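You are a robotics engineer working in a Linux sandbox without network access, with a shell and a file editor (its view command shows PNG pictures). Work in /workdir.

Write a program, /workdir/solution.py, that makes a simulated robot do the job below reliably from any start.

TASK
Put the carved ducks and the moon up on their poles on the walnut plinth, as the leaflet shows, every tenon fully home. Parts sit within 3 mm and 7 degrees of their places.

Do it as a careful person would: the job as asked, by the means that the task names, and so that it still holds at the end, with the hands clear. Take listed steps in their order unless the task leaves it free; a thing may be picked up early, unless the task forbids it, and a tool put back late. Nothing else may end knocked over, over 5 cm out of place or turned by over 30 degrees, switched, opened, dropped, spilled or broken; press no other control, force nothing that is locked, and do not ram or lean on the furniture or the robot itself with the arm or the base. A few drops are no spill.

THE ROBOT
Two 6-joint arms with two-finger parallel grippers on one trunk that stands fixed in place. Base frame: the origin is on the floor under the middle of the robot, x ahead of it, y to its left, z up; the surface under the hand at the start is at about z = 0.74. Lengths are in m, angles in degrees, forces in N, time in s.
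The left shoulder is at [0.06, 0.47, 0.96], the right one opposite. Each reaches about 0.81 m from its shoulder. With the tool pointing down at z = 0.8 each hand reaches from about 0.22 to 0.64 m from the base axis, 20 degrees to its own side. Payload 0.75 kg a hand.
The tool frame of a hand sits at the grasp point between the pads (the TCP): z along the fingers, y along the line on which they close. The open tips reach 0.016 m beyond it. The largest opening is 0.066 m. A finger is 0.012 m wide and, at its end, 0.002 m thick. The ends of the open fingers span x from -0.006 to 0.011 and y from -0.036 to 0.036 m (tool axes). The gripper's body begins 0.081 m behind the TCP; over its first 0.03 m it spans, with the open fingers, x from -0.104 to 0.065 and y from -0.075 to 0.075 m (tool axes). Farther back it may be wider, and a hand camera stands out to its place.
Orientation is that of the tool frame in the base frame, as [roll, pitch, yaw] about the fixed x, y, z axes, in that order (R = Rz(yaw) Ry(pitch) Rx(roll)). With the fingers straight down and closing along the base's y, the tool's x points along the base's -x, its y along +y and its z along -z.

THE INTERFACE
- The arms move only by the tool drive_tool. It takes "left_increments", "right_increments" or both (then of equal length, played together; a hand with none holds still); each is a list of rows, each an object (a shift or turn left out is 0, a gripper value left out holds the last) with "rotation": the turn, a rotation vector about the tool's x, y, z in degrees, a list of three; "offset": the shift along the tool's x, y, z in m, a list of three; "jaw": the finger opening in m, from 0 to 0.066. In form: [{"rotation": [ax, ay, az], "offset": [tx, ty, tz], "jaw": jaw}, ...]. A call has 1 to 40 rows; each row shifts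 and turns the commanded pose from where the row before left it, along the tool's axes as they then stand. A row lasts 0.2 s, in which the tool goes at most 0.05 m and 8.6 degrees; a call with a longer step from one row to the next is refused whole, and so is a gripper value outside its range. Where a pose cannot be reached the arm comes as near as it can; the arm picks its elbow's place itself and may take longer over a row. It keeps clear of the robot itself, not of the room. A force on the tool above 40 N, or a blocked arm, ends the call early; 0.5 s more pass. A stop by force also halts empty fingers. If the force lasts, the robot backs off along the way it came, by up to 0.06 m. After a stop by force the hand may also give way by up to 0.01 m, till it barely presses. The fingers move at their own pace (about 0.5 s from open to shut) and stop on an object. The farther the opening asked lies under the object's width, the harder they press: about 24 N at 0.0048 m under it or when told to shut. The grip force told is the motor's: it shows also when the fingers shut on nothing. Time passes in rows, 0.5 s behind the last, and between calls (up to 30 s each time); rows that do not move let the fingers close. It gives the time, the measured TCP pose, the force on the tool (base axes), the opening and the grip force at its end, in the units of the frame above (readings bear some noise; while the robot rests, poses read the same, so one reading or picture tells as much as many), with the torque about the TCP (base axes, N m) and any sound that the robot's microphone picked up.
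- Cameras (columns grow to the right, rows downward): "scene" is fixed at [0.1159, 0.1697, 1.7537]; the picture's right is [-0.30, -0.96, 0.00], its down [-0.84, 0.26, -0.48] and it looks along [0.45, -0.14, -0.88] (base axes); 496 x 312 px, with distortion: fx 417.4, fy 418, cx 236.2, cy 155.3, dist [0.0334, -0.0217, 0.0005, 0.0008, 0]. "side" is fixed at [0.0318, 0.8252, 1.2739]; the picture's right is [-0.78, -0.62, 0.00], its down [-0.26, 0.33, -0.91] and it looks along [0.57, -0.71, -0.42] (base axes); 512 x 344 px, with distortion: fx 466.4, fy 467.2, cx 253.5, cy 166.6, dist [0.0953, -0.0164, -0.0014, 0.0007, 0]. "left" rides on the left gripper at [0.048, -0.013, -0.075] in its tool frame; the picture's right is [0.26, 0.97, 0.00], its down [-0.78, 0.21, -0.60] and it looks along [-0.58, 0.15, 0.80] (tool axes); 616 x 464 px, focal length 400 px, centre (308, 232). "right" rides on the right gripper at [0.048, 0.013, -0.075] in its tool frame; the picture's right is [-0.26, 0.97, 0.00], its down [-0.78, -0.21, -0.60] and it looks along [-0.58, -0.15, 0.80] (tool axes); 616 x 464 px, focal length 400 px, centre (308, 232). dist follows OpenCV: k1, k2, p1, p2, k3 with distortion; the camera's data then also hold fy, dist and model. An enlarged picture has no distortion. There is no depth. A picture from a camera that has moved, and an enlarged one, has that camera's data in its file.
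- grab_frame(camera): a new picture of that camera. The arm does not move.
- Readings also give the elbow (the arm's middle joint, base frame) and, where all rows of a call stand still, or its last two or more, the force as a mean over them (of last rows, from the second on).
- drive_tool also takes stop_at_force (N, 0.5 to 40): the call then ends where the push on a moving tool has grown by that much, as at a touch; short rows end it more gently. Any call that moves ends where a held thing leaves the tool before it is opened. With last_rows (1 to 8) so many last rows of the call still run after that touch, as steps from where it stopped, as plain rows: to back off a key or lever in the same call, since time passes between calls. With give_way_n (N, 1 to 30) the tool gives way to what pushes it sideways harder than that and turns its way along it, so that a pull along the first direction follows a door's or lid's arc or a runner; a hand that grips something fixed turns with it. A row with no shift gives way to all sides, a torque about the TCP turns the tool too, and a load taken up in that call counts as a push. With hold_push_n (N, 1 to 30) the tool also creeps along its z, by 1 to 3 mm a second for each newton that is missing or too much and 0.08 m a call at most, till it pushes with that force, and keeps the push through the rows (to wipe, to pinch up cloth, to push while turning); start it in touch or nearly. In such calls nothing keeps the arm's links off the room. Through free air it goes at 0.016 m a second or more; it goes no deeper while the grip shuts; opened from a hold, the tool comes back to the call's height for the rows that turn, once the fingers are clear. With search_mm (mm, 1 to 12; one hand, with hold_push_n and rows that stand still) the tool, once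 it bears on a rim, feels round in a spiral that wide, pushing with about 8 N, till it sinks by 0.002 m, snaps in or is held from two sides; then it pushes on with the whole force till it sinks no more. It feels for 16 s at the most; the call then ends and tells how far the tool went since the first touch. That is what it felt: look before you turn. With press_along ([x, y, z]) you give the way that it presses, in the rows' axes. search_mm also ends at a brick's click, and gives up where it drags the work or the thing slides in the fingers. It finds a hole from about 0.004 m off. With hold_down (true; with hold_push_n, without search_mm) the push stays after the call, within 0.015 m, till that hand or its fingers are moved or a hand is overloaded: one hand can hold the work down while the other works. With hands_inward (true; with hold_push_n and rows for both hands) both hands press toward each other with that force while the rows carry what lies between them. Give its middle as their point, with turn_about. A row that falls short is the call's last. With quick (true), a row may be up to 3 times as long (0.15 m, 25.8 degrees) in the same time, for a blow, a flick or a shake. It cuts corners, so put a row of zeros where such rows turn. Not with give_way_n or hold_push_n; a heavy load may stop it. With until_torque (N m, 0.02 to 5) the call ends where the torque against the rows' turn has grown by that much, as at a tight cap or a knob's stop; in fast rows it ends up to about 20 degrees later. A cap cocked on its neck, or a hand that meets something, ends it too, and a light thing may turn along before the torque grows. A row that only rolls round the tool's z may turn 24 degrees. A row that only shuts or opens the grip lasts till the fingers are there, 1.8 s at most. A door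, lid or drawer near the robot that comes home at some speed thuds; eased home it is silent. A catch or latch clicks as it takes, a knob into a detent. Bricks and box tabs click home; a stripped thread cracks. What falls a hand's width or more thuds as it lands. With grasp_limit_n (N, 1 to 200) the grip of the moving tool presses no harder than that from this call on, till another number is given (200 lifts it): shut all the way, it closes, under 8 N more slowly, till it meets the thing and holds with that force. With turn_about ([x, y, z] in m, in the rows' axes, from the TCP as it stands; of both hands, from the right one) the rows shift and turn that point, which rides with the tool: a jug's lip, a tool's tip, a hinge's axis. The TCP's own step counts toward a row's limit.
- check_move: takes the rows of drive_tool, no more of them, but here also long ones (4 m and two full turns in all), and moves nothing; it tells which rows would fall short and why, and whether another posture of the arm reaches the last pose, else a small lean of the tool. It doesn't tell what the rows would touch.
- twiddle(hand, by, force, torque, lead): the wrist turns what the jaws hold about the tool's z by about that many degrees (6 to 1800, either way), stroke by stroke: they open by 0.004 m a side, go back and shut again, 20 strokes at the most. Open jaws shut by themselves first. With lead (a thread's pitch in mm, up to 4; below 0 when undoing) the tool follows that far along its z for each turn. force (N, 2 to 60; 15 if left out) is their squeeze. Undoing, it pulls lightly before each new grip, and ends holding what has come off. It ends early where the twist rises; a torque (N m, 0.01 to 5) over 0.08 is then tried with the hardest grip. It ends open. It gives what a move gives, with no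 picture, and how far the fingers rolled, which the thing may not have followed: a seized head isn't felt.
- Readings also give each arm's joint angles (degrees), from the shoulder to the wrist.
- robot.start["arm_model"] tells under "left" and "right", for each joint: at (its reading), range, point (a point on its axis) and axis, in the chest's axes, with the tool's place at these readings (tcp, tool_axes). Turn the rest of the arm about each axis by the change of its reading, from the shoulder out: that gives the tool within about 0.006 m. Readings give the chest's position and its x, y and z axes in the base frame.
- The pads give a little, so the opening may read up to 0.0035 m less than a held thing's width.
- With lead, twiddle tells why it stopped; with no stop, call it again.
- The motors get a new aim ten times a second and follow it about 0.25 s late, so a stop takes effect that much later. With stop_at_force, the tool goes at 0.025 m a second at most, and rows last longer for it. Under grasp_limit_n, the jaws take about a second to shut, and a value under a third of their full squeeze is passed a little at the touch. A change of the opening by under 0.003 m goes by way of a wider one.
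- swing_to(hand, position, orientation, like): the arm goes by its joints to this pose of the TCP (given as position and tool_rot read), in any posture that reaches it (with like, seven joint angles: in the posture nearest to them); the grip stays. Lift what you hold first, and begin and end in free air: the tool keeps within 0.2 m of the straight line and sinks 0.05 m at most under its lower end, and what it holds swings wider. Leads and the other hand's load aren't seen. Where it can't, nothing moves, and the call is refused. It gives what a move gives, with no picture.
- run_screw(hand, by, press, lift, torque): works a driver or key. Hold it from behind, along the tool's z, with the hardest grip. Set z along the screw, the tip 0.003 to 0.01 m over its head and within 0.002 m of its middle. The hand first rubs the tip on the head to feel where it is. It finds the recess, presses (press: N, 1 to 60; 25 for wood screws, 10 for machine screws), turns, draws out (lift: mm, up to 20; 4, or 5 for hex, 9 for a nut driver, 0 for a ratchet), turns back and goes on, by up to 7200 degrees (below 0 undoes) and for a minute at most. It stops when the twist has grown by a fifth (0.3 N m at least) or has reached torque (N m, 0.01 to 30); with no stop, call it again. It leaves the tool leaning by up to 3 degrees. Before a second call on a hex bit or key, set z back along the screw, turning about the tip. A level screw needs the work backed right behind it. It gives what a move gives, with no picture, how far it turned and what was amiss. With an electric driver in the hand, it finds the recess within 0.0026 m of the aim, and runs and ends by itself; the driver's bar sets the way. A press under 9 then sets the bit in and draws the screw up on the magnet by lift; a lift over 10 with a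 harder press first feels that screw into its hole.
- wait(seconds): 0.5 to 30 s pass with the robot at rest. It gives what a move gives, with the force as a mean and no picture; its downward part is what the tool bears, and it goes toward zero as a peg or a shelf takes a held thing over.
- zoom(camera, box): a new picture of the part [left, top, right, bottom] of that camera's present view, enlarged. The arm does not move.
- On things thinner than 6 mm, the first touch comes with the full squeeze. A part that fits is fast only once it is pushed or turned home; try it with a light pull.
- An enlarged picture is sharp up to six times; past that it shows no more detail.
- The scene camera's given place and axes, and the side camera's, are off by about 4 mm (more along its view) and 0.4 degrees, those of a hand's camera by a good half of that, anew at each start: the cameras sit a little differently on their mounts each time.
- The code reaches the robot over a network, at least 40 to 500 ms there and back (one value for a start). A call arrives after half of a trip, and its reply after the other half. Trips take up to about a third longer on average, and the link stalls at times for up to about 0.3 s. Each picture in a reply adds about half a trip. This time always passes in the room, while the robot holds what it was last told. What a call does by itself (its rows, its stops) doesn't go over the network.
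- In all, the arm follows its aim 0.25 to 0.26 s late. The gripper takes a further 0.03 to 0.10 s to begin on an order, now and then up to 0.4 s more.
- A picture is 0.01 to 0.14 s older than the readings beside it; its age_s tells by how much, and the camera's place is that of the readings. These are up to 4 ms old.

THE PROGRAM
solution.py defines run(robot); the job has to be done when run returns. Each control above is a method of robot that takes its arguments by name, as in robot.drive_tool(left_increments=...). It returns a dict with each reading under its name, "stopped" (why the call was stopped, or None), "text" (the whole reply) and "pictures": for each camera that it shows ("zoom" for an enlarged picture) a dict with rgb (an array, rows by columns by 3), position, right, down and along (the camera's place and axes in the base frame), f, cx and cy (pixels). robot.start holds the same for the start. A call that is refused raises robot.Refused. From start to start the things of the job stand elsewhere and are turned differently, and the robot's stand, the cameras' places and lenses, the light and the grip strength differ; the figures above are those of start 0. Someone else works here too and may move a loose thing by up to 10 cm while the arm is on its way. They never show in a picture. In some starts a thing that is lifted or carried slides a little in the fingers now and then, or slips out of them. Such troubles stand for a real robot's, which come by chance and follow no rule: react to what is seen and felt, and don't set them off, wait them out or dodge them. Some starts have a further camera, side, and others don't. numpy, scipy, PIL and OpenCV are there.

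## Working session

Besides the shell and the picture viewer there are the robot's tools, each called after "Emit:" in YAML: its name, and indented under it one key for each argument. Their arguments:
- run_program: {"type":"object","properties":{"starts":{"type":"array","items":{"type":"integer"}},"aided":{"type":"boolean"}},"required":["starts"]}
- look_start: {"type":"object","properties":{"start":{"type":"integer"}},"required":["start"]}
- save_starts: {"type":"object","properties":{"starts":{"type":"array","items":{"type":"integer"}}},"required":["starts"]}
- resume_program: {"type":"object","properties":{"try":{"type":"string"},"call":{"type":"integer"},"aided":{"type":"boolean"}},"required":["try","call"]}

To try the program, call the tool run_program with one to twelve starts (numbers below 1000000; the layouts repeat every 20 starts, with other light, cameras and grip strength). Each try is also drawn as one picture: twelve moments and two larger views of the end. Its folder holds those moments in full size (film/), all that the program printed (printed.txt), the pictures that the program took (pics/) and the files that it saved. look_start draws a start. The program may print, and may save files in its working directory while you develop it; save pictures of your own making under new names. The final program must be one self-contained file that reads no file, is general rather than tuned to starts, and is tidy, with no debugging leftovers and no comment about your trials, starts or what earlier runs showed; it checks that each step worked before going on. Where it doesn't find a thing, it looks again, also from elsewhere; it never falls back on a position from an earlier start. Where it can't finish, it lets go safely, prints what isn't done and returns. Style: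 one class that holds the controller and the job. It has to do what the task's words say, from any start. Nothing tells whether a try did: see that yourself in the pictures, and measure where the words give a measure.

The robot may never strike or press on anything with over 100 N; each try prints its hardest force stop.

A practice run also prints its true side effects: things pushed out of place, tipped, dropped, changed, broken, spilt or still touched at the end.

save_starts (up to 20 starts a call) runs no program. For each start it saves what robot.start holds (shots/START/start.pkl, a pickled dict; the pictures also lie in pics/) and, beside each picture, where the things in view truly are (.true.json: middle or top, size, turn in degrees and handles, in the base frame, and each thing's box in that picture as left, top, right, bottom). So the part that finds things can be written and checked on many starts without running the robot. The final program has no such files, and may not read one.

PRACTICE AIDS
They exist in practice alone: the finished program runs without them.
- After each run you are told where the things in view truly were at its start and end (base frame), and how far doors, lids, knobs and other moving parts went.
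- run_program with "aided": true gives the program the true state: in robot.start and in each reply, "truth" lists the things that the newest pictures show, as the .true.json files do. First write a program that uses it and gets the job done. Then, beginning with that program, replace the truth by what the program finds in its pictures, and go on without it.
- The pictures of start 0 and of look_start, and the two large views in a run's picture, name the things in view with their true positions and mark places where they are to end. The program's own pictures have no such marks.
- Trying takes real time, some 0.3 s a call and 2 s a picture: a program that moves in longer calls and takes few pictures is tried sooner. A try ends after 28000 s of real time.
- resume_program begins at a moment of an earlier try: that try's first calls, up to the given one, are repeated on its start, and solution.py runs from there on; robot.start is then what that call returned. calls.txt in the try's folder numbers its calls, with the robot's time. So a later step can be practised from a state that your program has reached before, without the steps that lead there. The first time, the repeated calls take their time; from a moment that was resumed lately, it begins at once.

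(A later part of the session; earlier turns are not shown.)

View /workdir/tmp/head.png

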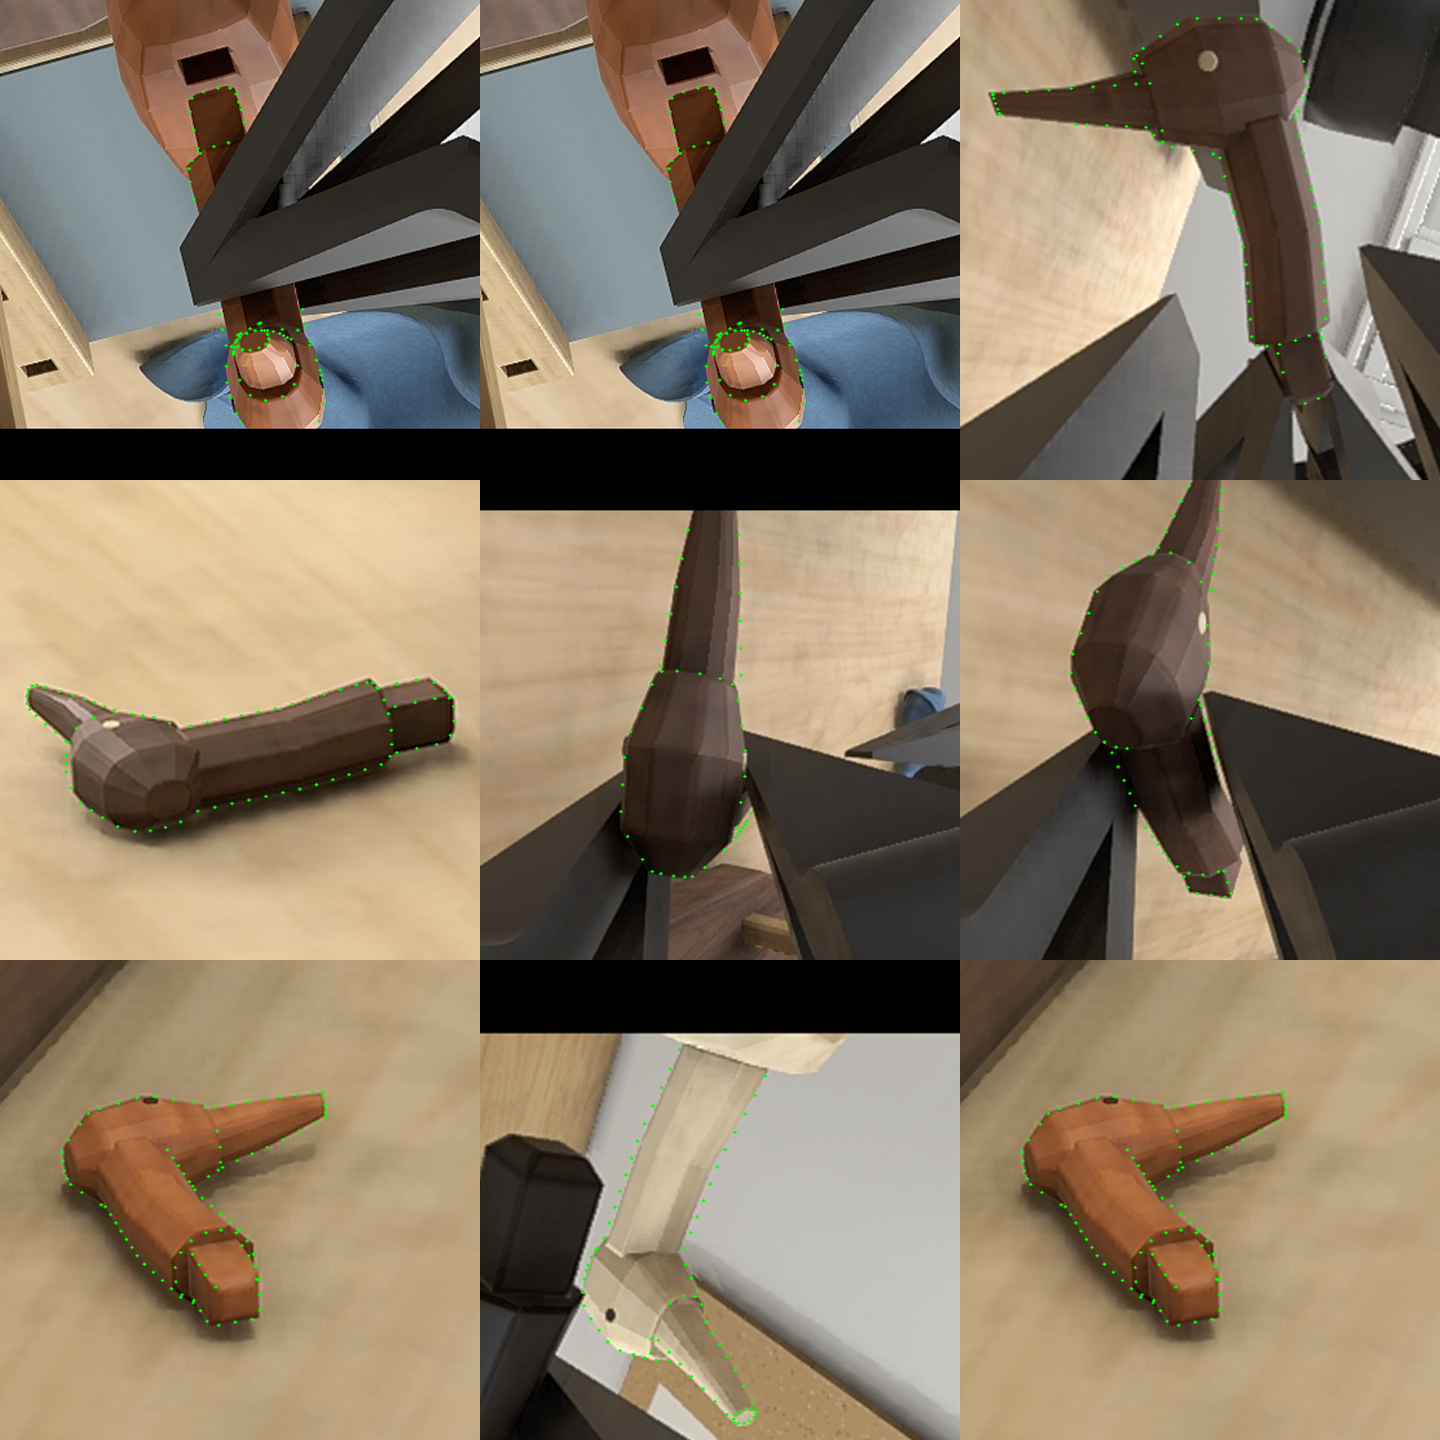

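View /workdir/tmp/moon.png

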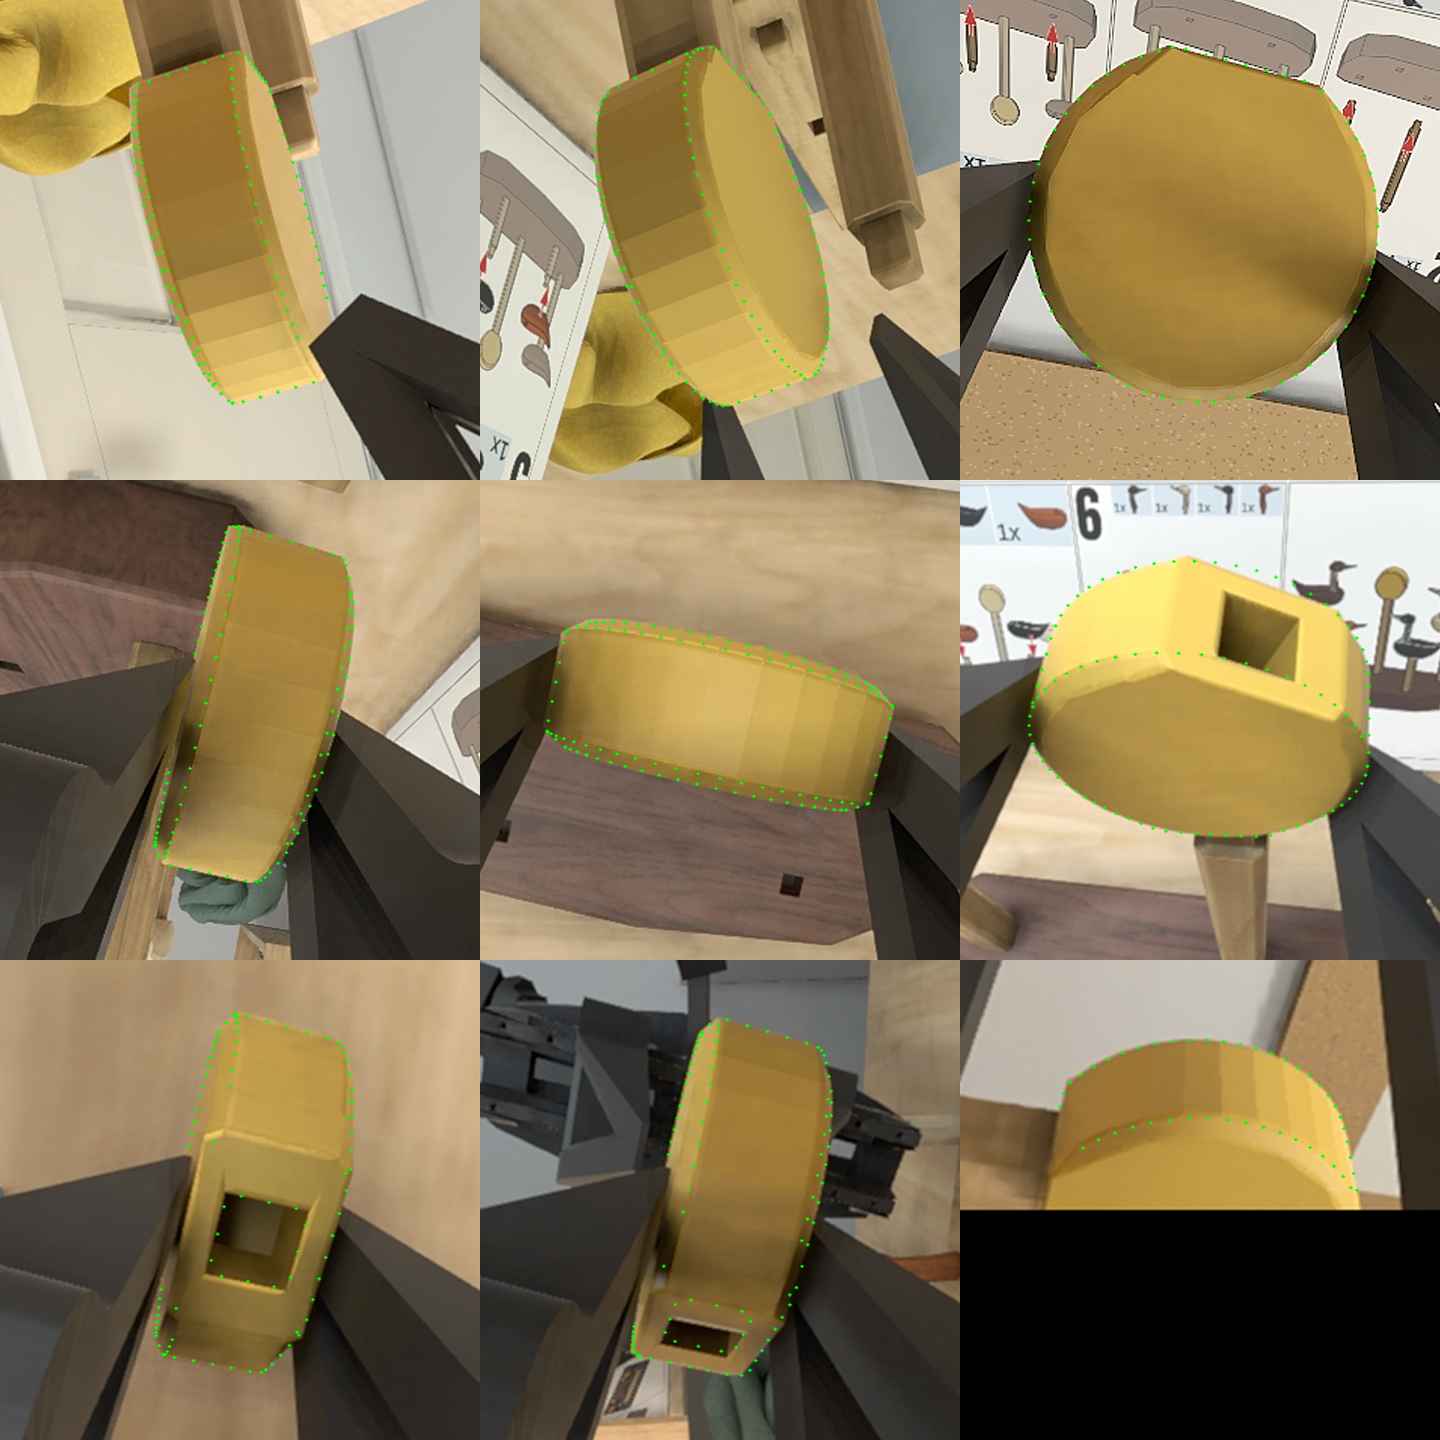

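```bash
cd /workdir; ls; wc -l src/*.py
```

```text
__pycache__
b2.py
bundle.py
core.py
dbg.py
dev.py
dry.py
ed.py
eng.py
fing.py
fing2.py
fit2.py
grip.py
grip6.py
jerr.py
kin.py
lab.py
mk.sh
mont.py
ov.py
params.json
pics
plan1.py
plot.py
rect.py
rs.py
runs
sand.py
shapes.py
shots
show.py
solution.py
src
start0
t1.py
t10.py
t11.py
t12.py
t13.py
t14.py
t15.py
t16.py
t17.py
t2.py
t3.py
t30.py
t31.py
t32.py
t33.py
t34.py
t35.py
t4.py
t5.py
t6.py
t7.py
t8.py
t9.py
tmp
views.py
  151 src/a_geometry.py
  198 src/b_shapes.py
  124 src/b_tkinds.py
   99 src/c_vision.py
  300 src/d_filter.py
  155 src/e_motion.py
  108 src/e_plan.py
  149 src/e_route.py
  182 src/f_search.py
  246 src/g_hands.py
   89 src/h_job.py
 1801 total
```

```bash
cd /workdir; cat src/a_geometry.py src/b_shapes.py src/b_tkinds.py
```

```text
"""Puts the carved ducks and the moon up on their poles on the walnut plinth.

Edge models of all things are fitted to the camera pictures.  One Kalman filter joins these fits
and so follows the things, the cameras, the arms' joint errors and each part's seat in the fingers.
"""
from contextlib import suppress
from functools import lru_cache
from itertools import product
from types import SimpleNamespace as Record

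import cv2
import numpy as np
from numpy.lib.stride_tricks import sliding_window_view
from scipy.optimize import linear_sum_assignment
from scipy.spatial import ConvexHull
from scipy.spatial.transform import Rotation

MM = 0.001
DEG = np.pi / 180
UP = np.array([0.0, 0.0, 1.0])
TABLE_HEIGHT = 0.74


# ---------------------------------------------------------------- rigid motions

def turn(vector):
    return cv2.Rodrigues(np.asarray(vector, float))[0]


def turn_of(matrix):
    return Rotation.from_matrix(matrix[:3, :3]).as_rotvec()


def pose(rotation=None, position=(0, 0, 0)):
    matrix = np.eye(4)
    if rotation is not None:
        matrix[:3, :3] = rotation
    matrix[:3, 3] = position
    return matrix


def spot(x=0, y=0, z=0, yaw=0):
    """An upright pose, given in millimetres and degrees."""
    return pose(turn(UP * yaw * DEG), np.array([x, y, z]) * MM)


def inverse(matrix):
    return pose(matrix[:3, :3].T, -matrix[:3, :3].T @ matrix[:3, 3])


def carry(matrix, points):
    return np.asarray(points) @ matrix[:3, :3].T + matrix[:3, 3]


def nudge(twist):
    return pose(turn(twist[3:]), twist[:3])


def twist_of(matrix):
    return np.r_[matrix[:3, 3], turn_of(matrix)]


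def shifted(matrix, offset):
    return pose(matrix[:3, :3], matrix[:3, 3] + offset)


def adjoint(matrix):
    rotation, result = matrix[:3, :3], np.zeros((6, 6))
    result[:3, :3] = result[3:, 3:] = rotation
    result[:3, 3:] = np.cross(matrix[:3, 3], rotation.T).T
    return result


def spread(millimetres, degrees):
    """The covariance of a pose; each argument is one deviation or one for each axis."""
    return np.diag(np.r_[np.ones(3) * millimetres * MM, np.ones(3) * degrees * DEG] ** 2)


def unit(vectors):
    return vectors / (np.linalg.norm(vectors, axis=-1, keepdims=True) + 1e-12)


def line(start, end, step=0.02, swing=5 * DEG):
    """The poses along the straight way from start (left out) to end."""
    shift, rotation = end[:3, 3] - start[:3, 3], turn_of(inverse(start) @ end)
    count = int(np.ceil(max(np.linalg.norm(shift) / step, np.linalg.norm(rotation) / swing, 1e-6)))
    return [pose(start[:3, :3] @ turn(rotation * share), start[:3, 3] + shift * share)
            for share in np.arange(1, count + 1) / count]


def attitude(heading, tilt, lean=0, roll=0):
    """Fingers tilted from straight down toward a heading, with the camera on their underside."""
    return (turn(UP * heading * DEG) @ turn([0, np.pi - tilt * DEG, 0])
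            @ turn([lean * DEG, 0, 0]) @ turn(UP * roll * DEG))


# ---------------------------------------------------------------- the arms

HANDS = {'left': -1, 'right': 1}
OTHER = {'left': 'right', 'right': 'left'}
UPPER_ARM, ELBOW_BEND, FOREARM, HAND_LENGTH = np.hypot(0.3, 0.06), np.arctan2(0.06, 0.3), 0.3, 0.2
JOINT_RANGE = np.array([[-175, 175], [-104, 70], [2, 178], [-175, 175], [-105, 126], [-175, 175]]) * DEG
OPEN = 0.066


def shoulder_of(hand):
    return np.array([0.06, -0.47 * HANDS[hand], 0.96])


def arm_links(hand, joints):
    """The poses of upper arm, forearm and tool, and the joints' axes as twists."""
    side, pitch = HANDS[hand], np.array([0.0, 1.0, 0.0])
    waist = turn(UP * side * joints[0])
    upper = pose(waist @ turn(pitch * (joints[1] + ELBOW_BEND)), shoulder_of(hand))
    fore = pose(waist @ turn(pitch * (joints[1] + joints[2])) @ turn(UP * side * joints[3]),
                carry(upper, UP * UPPER_ARM))
    wrist = carry(fore, UP * FOREARM)
    rotation = fore[:3, :3] @ turn(pitch * joints[4]) @ turn(UP * side * joints[5])
    axes = np.array([UP * side, waist[:, 1], waist[:, 1], fore[:3, 2] * side, fore[:3, 1], rotation[:, 2] * side])
    points = np.array([upper[:3, 3], upper[:3, 3], fore[:3, 3], wrist, wrist, wrist])
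    return Record(upper=upper, fore=fore, tool=pose(rotation, wrist + rotation[:, 2] * HAND_LENGTH),
                  axes=np.c_[np.cross(points, axes), axes].T)


def posture(hand, tool):
    """The joint angles that bring the hand to this pose with the wrist bent the usual way, or None."""
    side, wrist = HANDS[hand], carry(tool, -UP * HAND_LENGTH) - shoulder_of(hand)
    cosine = (wrist @ wrist - UPPER_ARM ** 2 - FOREARM ** 2) / (2 * UPPER_ARM * FOREARM)
    if abs(cosine) >= 1:
        return None
    heading, bend = np.arctan2(wrist[1], wrist[0]), np.arccos(cosine)
    rise = (np.arctan2(np.hypot(wrist[0], wrist[1]), wrist[2])
            - np.arctan2(FOREARM * np.sin(bend), UPPER_ARM + FOREARM * cosine))
    rest = (turn(UP * heading) @ turn([0, rise + bend, 0])).T @ tool[:3, :3]
    joints = np.array([side * heading, rise - ELBOW_BEND, bend + ELBOW_BEND, side * np.arctan2(rest[1, 2], rest[0, 2]),
                       np.arccos(np.clip(rest[2, 2], -1, 1)), side * np.arctan2(rest[2, 1], -rest[2, 0])])
    return joints if np.all((joints > JOINT_RANGE[:, 0]) & (joints < JOINT_RANGE[:, 1])) else None


def ease_of(joints):
    """About in degrees, how far an arm is from being stretched out, from its stops and from a straight wrist."""
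    stops = np.minimum(joints - JOINT_RANGE[:, 0], JOINT_RANGE[:, 1] - joints) / DEG
    return min(*(stops - [8, 2, 8, 8, 8, 8]) * [1, 2, 1, 1, 1, 1], (joints[2] - ELBOW_BEND) / DEG - 14,
               joints[4] / DEG - 14)


def camera_pose(picture):
    left, _, right = np.linalg.svd(np.c_[picture['right'], picture['down'], picture['along']])
    return pose(left @ right, picture['position'])


# ---------------------------------------------------------------- shapes (drawn in millimetres)

def shape(solids, outlines=(), step=3.0, crease=35):
    """Convex solids and lines on level faces, cut into short edges that know their two faces."""
    solids = [np.asarray(points, float) * MM for points in solids]
    planes, edges = [], []
    for owner, points in enumerate(solids):
        hull = ConvexHull(points)
        faces = hull.equations
        planes.append(faces[np.unique(np.round(faces * [1, 1, 1, 100], 3), axis=0, return_index=True)[1]])
        edges += [(*points[np.delete(hull.simplices[i], k)], faces[i, :3], faces[j, :3], owner)
                  for i, near in enumerate(hull.neighbors) for k, j in enumerate(near)
                  if j > i and faces[i, :3] @ faces[j, :3] < 0.9999]
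    for points, facing in outlines:
        edges += [(a * MM, b * MM, UP * facing, UP * facing, -1) for a, b in zip(points, np.roll(points, 1, 0))]
    start, end, first, second, owners = map(np.array, zip(*edges))
    counts = np.maximum(np.round(np.linalg.norm(end - start, axis=1) / (step * MM)), 1).astype(int)
    index = np.repeat(np.arange(len(edges)), counts)
    span = ((end - start) / counts[:, None])[index]
    middle = start[index] + span * np.concatenate([np.arange(count) + 0.5 for count in counts])[:, None]
    first, second, owners = first[index], second[index], owners[index]
    keep = np.ones(len(index), bool)
    for face, other in ((first, second), (second, first)):
        probe = middle + unit(face * (face * other).sum(1)[:, None] - other) * 0.6 * MM + face * 0.1 * MM
        for owner, faces in enumerate(planes):
            keep &= (depth_to(faces, probe) > 0) | (owners == owner) | (owners < 0)
    corners = np.vstack(solids)
    *centres, centre = [(points.min(0) + points.max(0)) / 2 for points in solids + [corners]]
    return Record(middle=middle[keep], span=span[keep], first=first[keep], second=second[keep],
                  crease=crease * DEG, drawn=owners[keep] < 0, planes=planes, corners=corners, points=np.r_[middle[keep], corners],
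                  centre=centre, radius=np.linalg.norm(corners - centre, axis=1).max(), centres=np.array(centres),
                  radii=np.array([np.linalg.norm(p - c, axis=1).max() for p, c in zip(solids, centres)]))


def depth_to(planes, points):
    """How far points lie outside a convex solid, at the least; negative inside."""
    return (points @ planes[:, :3].T + planes[:, 3]).max(1)


def hidden_by(form, eye, points, margin):
    """Which points the shape hides from the eye; all in the shape's frame."""
    rays = eye - points
    lengths = np.linalg.norm(rays, axis=1)
    rays = rays / lengths[:, None]
    offsets = form.centres[:, None] - points
    along = np.clip((offsets * rays).sum(2), 0, lengths)
    near = np.linalg.norm(offsets - along[..., None] * rays, axis=2) < form.radii[:, None] + margin
    hidden = np.zeros(len(points), bool)
    for planes, chosen in zip(form.planes, near):
        if chosen.any():
            rate = rays[chosen] @ planes[:, :3].T + 1e-12
            reach = (margin - points[chosen] @ planes[:, :3].T - planes[:, 3]) / rate
            enter = np.maximum(np.where(rate < 0, reach, -9).max(1), 0)
            leave = np.minimum(np.where(rate > 0, reach, 9).min(1), lengths[chosen])
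            hidden[chosen] |= leave - enter > 0.8 * MM
    return hidden


def gap_between(ones, others, most=0.03):
    """The free room between two lists of shapes with their poses, counted up to the given length."""
    middles = [np.array([carry(where, form.centre) for form, where in side]) for side in (ones, others)]
    apart = (np.linalg.norm(middles[0][:, None] - middles[1], axis=2) - [form.radius for form, _ in others]).T
    for k, i in zip(*np.nonzero(apart - [form.radius for form, _ in ones] < most)):
        into = inverse(others[k][1]) @ ones[i][1]
        for a, b, into in ((ones[i][0], others[k][0], into), (others[k][0], ones[i][0], inverse(into))):
            centres = carry(into, a.centres)
            near = [planes for planes in b.planes if (depth_to(planes, centres) - a.radii).min() < most]
            if not near:
                break
            points = carry(into, a.points)
            most = min(most, *(depth_to(planes, points).min() for planes in near))
    return most


def prism(outline, *heights):
    return np.array([[x, y, z] for z in heights for x, y in outline], float)


def oblong(half_x, half_y, x=0, y=0):
    return np.array([[-half_x, -half_y], [half_x, -half_y], [half_x, half_y], [-half_x, half_y]]) + [x, y]


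def box(xs, ys, zs):
    return np.array(list(product(xs, ys, zs)), float)


def tenon(half, root, tip, x=0):
    shank = tip - 2 * np.sign(tip - root)
    return np.r_[prism(oblong(half, half, x), root, shank), prism(oblong(half - 1.5, half - 1.5, x), tip)]


PLINTH_TOP, RACK_TOP, RAIL_TOP, MAT_TOP = 37, 25, 23, 9
POLE_TENON, HEAD_TENON = 14, 12
HOLES = {'back left': (-115, 35), 'back middle': (0, 35), 'back right': (115, 35),
         'front left': (-72, -29), 'front right': (72, -29)}
POLE_LENGTHS = {'shortest pole': 45, 'short pole': 70, 'middle pole': 95, 'long pole': 120, 'longest pole': 145}
RACK_SLOTS = list(product((-65, 0, 65), (-50, 50)))
BOARD_ROWS = (-96, -32, 32, 96)
BODY_MORTISE = 8.0
NECK_SEAT = (28.8, 0, 28.1)


def plinth_shape():
    rim = np.array([[-133.8, 64.2], [129.4, 64.2], [147.4, 55.1], [152.2, 8.8], [139.1, -32.6], [99.9, -56.0],
                    [0.6, -63.8], [-93.6, -58.1], [-138.0, -35.8], [-152.0, 1.7], [-149.1, 53.7]])
    inward = unit(np.roll(rim, -1, 0) - rim)[:, ::-1] * [1, -1]
    mitre = inward + np.roll(inward, 1, 0)
    top = rim + 1.4 * mitre / (mitre * inward).sum(1)[:, None]
    return shape([np.r_[prism(rim, 0, PLINTH_TOP - 0.8), prism(top, PLINTH_TOP)]],
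                 [(prism(oblong(5.15, 5.15, *hole), PLINTH_TOP), 1) for hole in HOLES.values()], step=7)


def rack_shape():
    return shape([prism(oblong(95, 80), 0, 8)] + [prism(oblong(85, 16, 0, y), 8, RACK_TOP) for y in (-50, 50)],
                 [(prism(oblong(92, 77), MAT_TOP), 1)], step=7)


def board_shape():
    return shape([prism(oblong(100, 127.5), 0, 8), prism(oblong(16, 115, 50), 8, RAIL_TOP)],
                 [(prism(oblong(97, 124.5), MAT_TOP), 1)], step=7)


def clutter_shapes():
    """The room that is left to other things: beside the board, beside the rack and behind the plinth."""
    return {'board': shape([np.r_[box((112, 320), (-100, 150), (0, 25)), box((160, 280), (0, 130), [145])]], step=15),
            'rack': shape([box((-330, -135), (-160, 100), (0, 55))], step=15),
            'plinth': shape([np.r_[box((-380, 120), (160, 350), [0]), box((-380, 120), (260, 350), [280])]], step=25)}


def pole_shape(length):
    section = [(sx * x, sy * y) for sx, sy in product((-1, 1), repeat=2) for x, y in ((8, 5.5), (5.5, 8))]
    return shape([prism(section, 0, length), tenon(5, 0, -POLE_TENON), tenon(5, length, length + POLE_TENON)])


def moon_shape():
    radius, half, centre = 25.75, 8.8, 23.25
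    foot = np.arccos(centre / radius)
    return shape([[(r * np.sin(angle), side * y, centre - r * np.cos(angle) if 0 < k < 26 else 0)
                   for k, angle in enumerate(np.linspace(foot, 2 * np.pi - foot, 27))
                   for side in (-1, 1) for r, y in ((radius - 2.3, half), (radius, half - 1.45))]],
                 [(prism(oblong(5.15, 5.15), 0), -1)])


def body_shape():
    """The breast points along x; the origin is the middle of the underside."""
    ribs = [(45.7, 12.7, 23.0, 5.0), (38.7, 7.2, 28.3, 11.2), (30.8, 3.0, 29.5, 14.1), (18.7, 0, 29.4, 15.6),
            (1.4, 0, 28.3, 15.5), (-11.3, 0.6, 27.0, 14.0), (-23.8, 8.4, 26.4, 10.9), (-36.0, 21.4, 31.5, 6.0),
            (-45.3, 33.6, 37.0, 2.0)]
    section = [(0.37, 1), (0.8, 0.9), (1, 0.39), (1, -0.52), (0.78, -0.99), (0.4, -1)]
    rings = [[(x, side * y * half, (low + high + z * (high - low)) / 2) for y, z in section for side in (-1, 1)]
             for x, low, high, half in ribs]
    return shape([np.vstack(rings[:-2]), np.vstack(rings[-3:-1]), np.vstack(rings[-2:])],
                 [(prism(oblong(4.15, 4.15, NECK_SEAT[0]), NECK_SEAT[2]), 1),
                  (prism(oblong(5.15, 5.15, BODY_MORTISE), 0), -1)], crease=55)


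def head_shape():
    """The beak points along x; the origin is the root of the tenon."""
    def ring(corners, fullness):
        angles = np.arange(corners) * 2 * np.pi / corners
        return zip(*(np.sign(v) * np.abs(v) ** fullness for v in np.round([np.cos(angles), np.sin(angles)], 9)))

    neck = [[(x + 6.8 * c, 6.8 * s, z) for c, s in ring(8, 0.94)] for x, z in ((0, 0), (-2.9, 14.5), (-3.2, 34))]
    skull = [(-12.3, 38.8, 3.0, 3.6), (-6.9, 38.7, 7.4, 8.8), (3.0, 39.8, 7.6, 9.8), (11.9, 40.2, 4.9, 6.4)]
    beak = [(12.0, 39.5, 5.4, 3.1), (23.1, 41.6, 3.7, 2.0), (32.9, 44.7, 2.4, 1.4)]
    lofts = [[(x, s * half, z + c * height) for x, z, half, height in ribs for c, s in ring(12, 0.85)]
             for ribs in (skull, beak)]
    return shape([neck[0] + neck[1], neck[1] + neck[2], *lofts, tenon(4, 0, -HEAD_TENON)], crease=55)


@lru_cache(maxsize=None)
def finger_shape(opening):
    wedge = [(-1.2, 0.1, 16), (8.55, 0.1, 16), (-1.2, 2, 16), (8.55, 2, 16),
             (-22, 5.75, -45), (25.5, 5.75, -45), (-18, 28, -45), (21.3, 28, -45)]
    return shape([(np.array(wedge) + [0, opening / 2, 0]) * [1, side, 1] for side in (-1, 1)])


@lru_cache(maxsize=None)
def knuckle_shape(opening):
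    profile = [(-24, -45), (-24, -68), (22, -68), (31, -56), (31, -47), (24, -41)]
    return shape([[(x, side * (opening / 2 + y), z) for x, z in profile for y in (5.5, 30)] for side in (-1, 1)],
                 step=8)


def trunk_shape():
    """The room that the arms leave to the robot's own body."""
    stand = np.r_[box((-150, 192), (-720, 720), (700, 860)), box((-150, 130), (-720, 720), [1000])]
    return shape([stand, box((-150, 110), (-200, 200), (700, 1700))], step=200)


def wrist_shape(hand):
    barrel = [(42 * np.cos(angle), 42 * np.sin(angle)) for angle in np.arange(8) * np.pi / 4]
    return shape([np.r_[box((-16, 22), (-75, 75), [-66]), box((-24, 33), (-75, 75), [-92])],
                  box((-35, 30), (-20, 20), (-130, -82)), box((-110, -30), (-21, 21), (-135, -92)),
                  box((40, 69), np.array([-11, 11]) + 13 * HANDS[hand], (-92, -68)), prism(barrel, -125, -225)],
                 step=10)


# ---------------------------------------------------------------- the kinds of parts, and how to hold them

TILTS = range(-180, 180, 15)
PAD = np.array([0.0035, 0, 0.009])
SPARE = 0.012
BACK_OFF = 0.035
LIFT, LOW_LIFT = 0.032, 0.012
BOARD_AT_HAND = 0.465
OPEN_GROUND = np.array([0.37, 0.14, TABLE_HEIGHT])


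def grip(point, rotation, width, cost, depth=6):
    """The tool's pose in a part's frame, with the middle of the pads on a point of the part."""
    return Record(pose=pose(rotation, (np.array(point) - rotation @ [3.5, 0, depth]) * MM), width=width * MM,
                  point=point, cost=cost, fits=None)


def touches():
    """The poses in which the shut fingers rest on the origin with the lowest part of their tips."""
    tips, found = box((-1.2, 8.55), (-2, 2), [16]) * MM, []
    for heading, tilt, roll in product(range(-120, 121, 15), range(0, 76, 15), range(0, 360, 90)):
        rotation = attitude(heading, tilt, 0, roll)
        corners = tips @ rotation.T
        lowest = corners[corners[:, 2] < corners[:, 2].min() + 0.1 * MM].mean(0)
        found.append(Record(pose=pose(rotation, -lowest), width=-SPARE, point=None, cost=tilt / 60, fits=True))
    return found


def backed(tool, distance=BACK_OFF):
    return shifted(tool, -tool[:3, 2] * distance)


def cheapest(ways):
    return sorted((way for way in ways if way.cost < np.inf), key=lambda way: way.cost)


def about_x(degrees):
    return turn([degrees * DEG, 0, 0])


def lying(form, rotation):
    """The pose in which a shape, turned so, touches the table under the base frame's origin."""
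    middle, lowest = rotation @ form.centre, (form.corners @ rotation[2]).min()
    return pose(rotation, [-middle[0], -middle[1], TABLE_HEIGHT - lowest])


def part_kind(form, grips, twins, joint):
    """A part with its grips, its symmetries, the length of its joint and the turns in which it may lie."""
    faces, downs = ConvexHull(form.corners).equations, []
    heights = -faces[:, :3] @ form.middle.mean(0) - faces[:, 3]
    for face in faces[np.argsort(heights)[:np.sum(heights < 1.3 * heights.min())], :3]:
        if all(face @ twin[:3, :3] @ down < 0.88 for down, twin in product(downs, twins)):
            downs.append(face)
    return Record(form=form, grips=grips, twins=twins, joint=joint * MM,
                  rests=[Rotation.align_vectors([-UP], [down])[0].as_matrix() for down in downs])


def pole_kind(length):
    grips = [grip((0, 0, z), attitude(heading, tilt), *((19, 0.6) if heading % 90 else (16, 0)))
             for z, heading, tilt in product(np.linspace(10, length - 10, length // 18 + 1), range(0, 360, 45), TILTS)]
    grips += [grip((0, 0, length * share), attitude(heading, tilt), 19 if heading % 90 else 16, 1.5, 12)
              for share, heading, tilt in product((0.3, 0.5, 0.7), range(0, 360, 45), TILTS)]
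    twins = [spot(yaw=yaw) @ flip for yaw in range(0, 360, 90)
             for flip in (pose(), pose(about_x(180), UP * length * MM))]
    return part_kind(pole_shape(length), grips, twins, POLE_TENON)


def moon_kind():
    grips = [grip((0, 0, 23), attitude(heading, tilt), 17.6, 0.03 * depth, depth)
             for heading, tilt, depth in product((0, 180), TILTS, (8, 16))]
    grips += [grip((0, 0, 23.2), turn([0, across * DEG, 0]) @ attitude(heading, tilt), 51, 2, 11)
              for across, heading, tilt in product((-50, -25, 0, 25, 50), (90, 270), TILTS)]
    return part_kind(moon_shape(), grips, [pose(), spot(yaw=180)], POLE_TENON)


def body_kind():
    grips = [grip((x, 0, z), about_x(90) @ attitude(heading, tilt), 28, 0.8, 10)
             for (x, z), heading, tilt in product(((-11.5, 13.7), (26, 15.4)), (0, 180), TILTS)]
    grips += [grip((x, 0, 14), attitude(heading, tilt), 31, abs(x - 10) / 25, 8)
              for x, heading, tilt in product((3, 10, 17), (0, 180), TILTS)]
    grips += [grip((9, 0, 14), about_x(lean) @ attitude(heading, tilt), 33, 2.5, 9)
              for lean, heading, tilt in product((-67, -45, -23, 23, 45, 67), (0, 180), TILTS)]
    return part_kind(body_shape(), grips, [pose()], POLE_TENON)


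def head_kind():
    grips = [grip((-3, 0, z), attitude(heading, tilt), 13, cost, depth)
             for (z, cost, depth), heading, tilt
             in product(((18, 0, 8), (24, 0, 8), (22, 1.5, 12.5)), np.arange(22.5, 360, 45), TILTS)]
    grips += [grip((-1, 0, 39.5), attitude(heading, tilt), 15, 0.5, 9) for heading, tilt in product((0, 180), TILTS)]
    grips += [grip((0, 0, -8), attitude(heading, tilt), 8, 1.5, 12.5)
              for heading, tilt in product(range(0, 360, 90), TILTS)]
    grips += [grip((-3, 0, 21), attitude(heading, tilt), 13.6, 2.5, 12.5) for heading, tilt in product((90, 270), TILTS)]
    return part_kind(head_shape(), grips, [pose()], HEAD_TENON)


def board_kind():
    grips = [grip((50, end * 107, 19), attitude(heading, tilt), 32, 0, 10)
             for end, heading, tilt in product((-1, 1), (90, 270), TILTS)]
    return Record(form=board_shape(), grips=grips)


def on_plinth(hole):
    return 'plinth', spot(*HOLES[hole], PLINTH_TOP)


def on_pole(pole, yaw, mortise=BODY_MORTISE):
    return pole, spot(z=POLE_LENGTHS[pole], yaw=yaw) @ spot(-mortise)


BASES = {'plinth': plinth_shape, 'board': board_shape, 'rack': rack_shape}
WOODS = {'black': (-0.55, -0.25, -0.35), 'walnut': (-0.25, 0.05, -0.05), 'cherry': (0.1, 0.4, 0.55),
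         'pale': (0.7, -0.2, -0.15)}
LEAFLET = [
    {'middle pole': on_plinth('back right'), 'longest pole': on_plinth('back middle'),
     'long pole': on_plinth('back left')},
    {'pale body': on_pole('middle pole', 180), 'moon': on_pole('longest pole', 0, 0),
     'walnut body': on_pole('long pole', 0)},
    {'short pole': on_plinth('front right'), 'shortest pole': on_plinth('front left')},
    {'black body': on_pole('short pole', 180), 'cherry body': on_pole('shortest pole', 0)},
    {f'{wood} head': (f'{wood} body', spot(*NECK_SEAT)) for wood in reversed(WOODS)}]
SEATS = {name: seat for step in LEAFLET for name, seat in step.items()}
```

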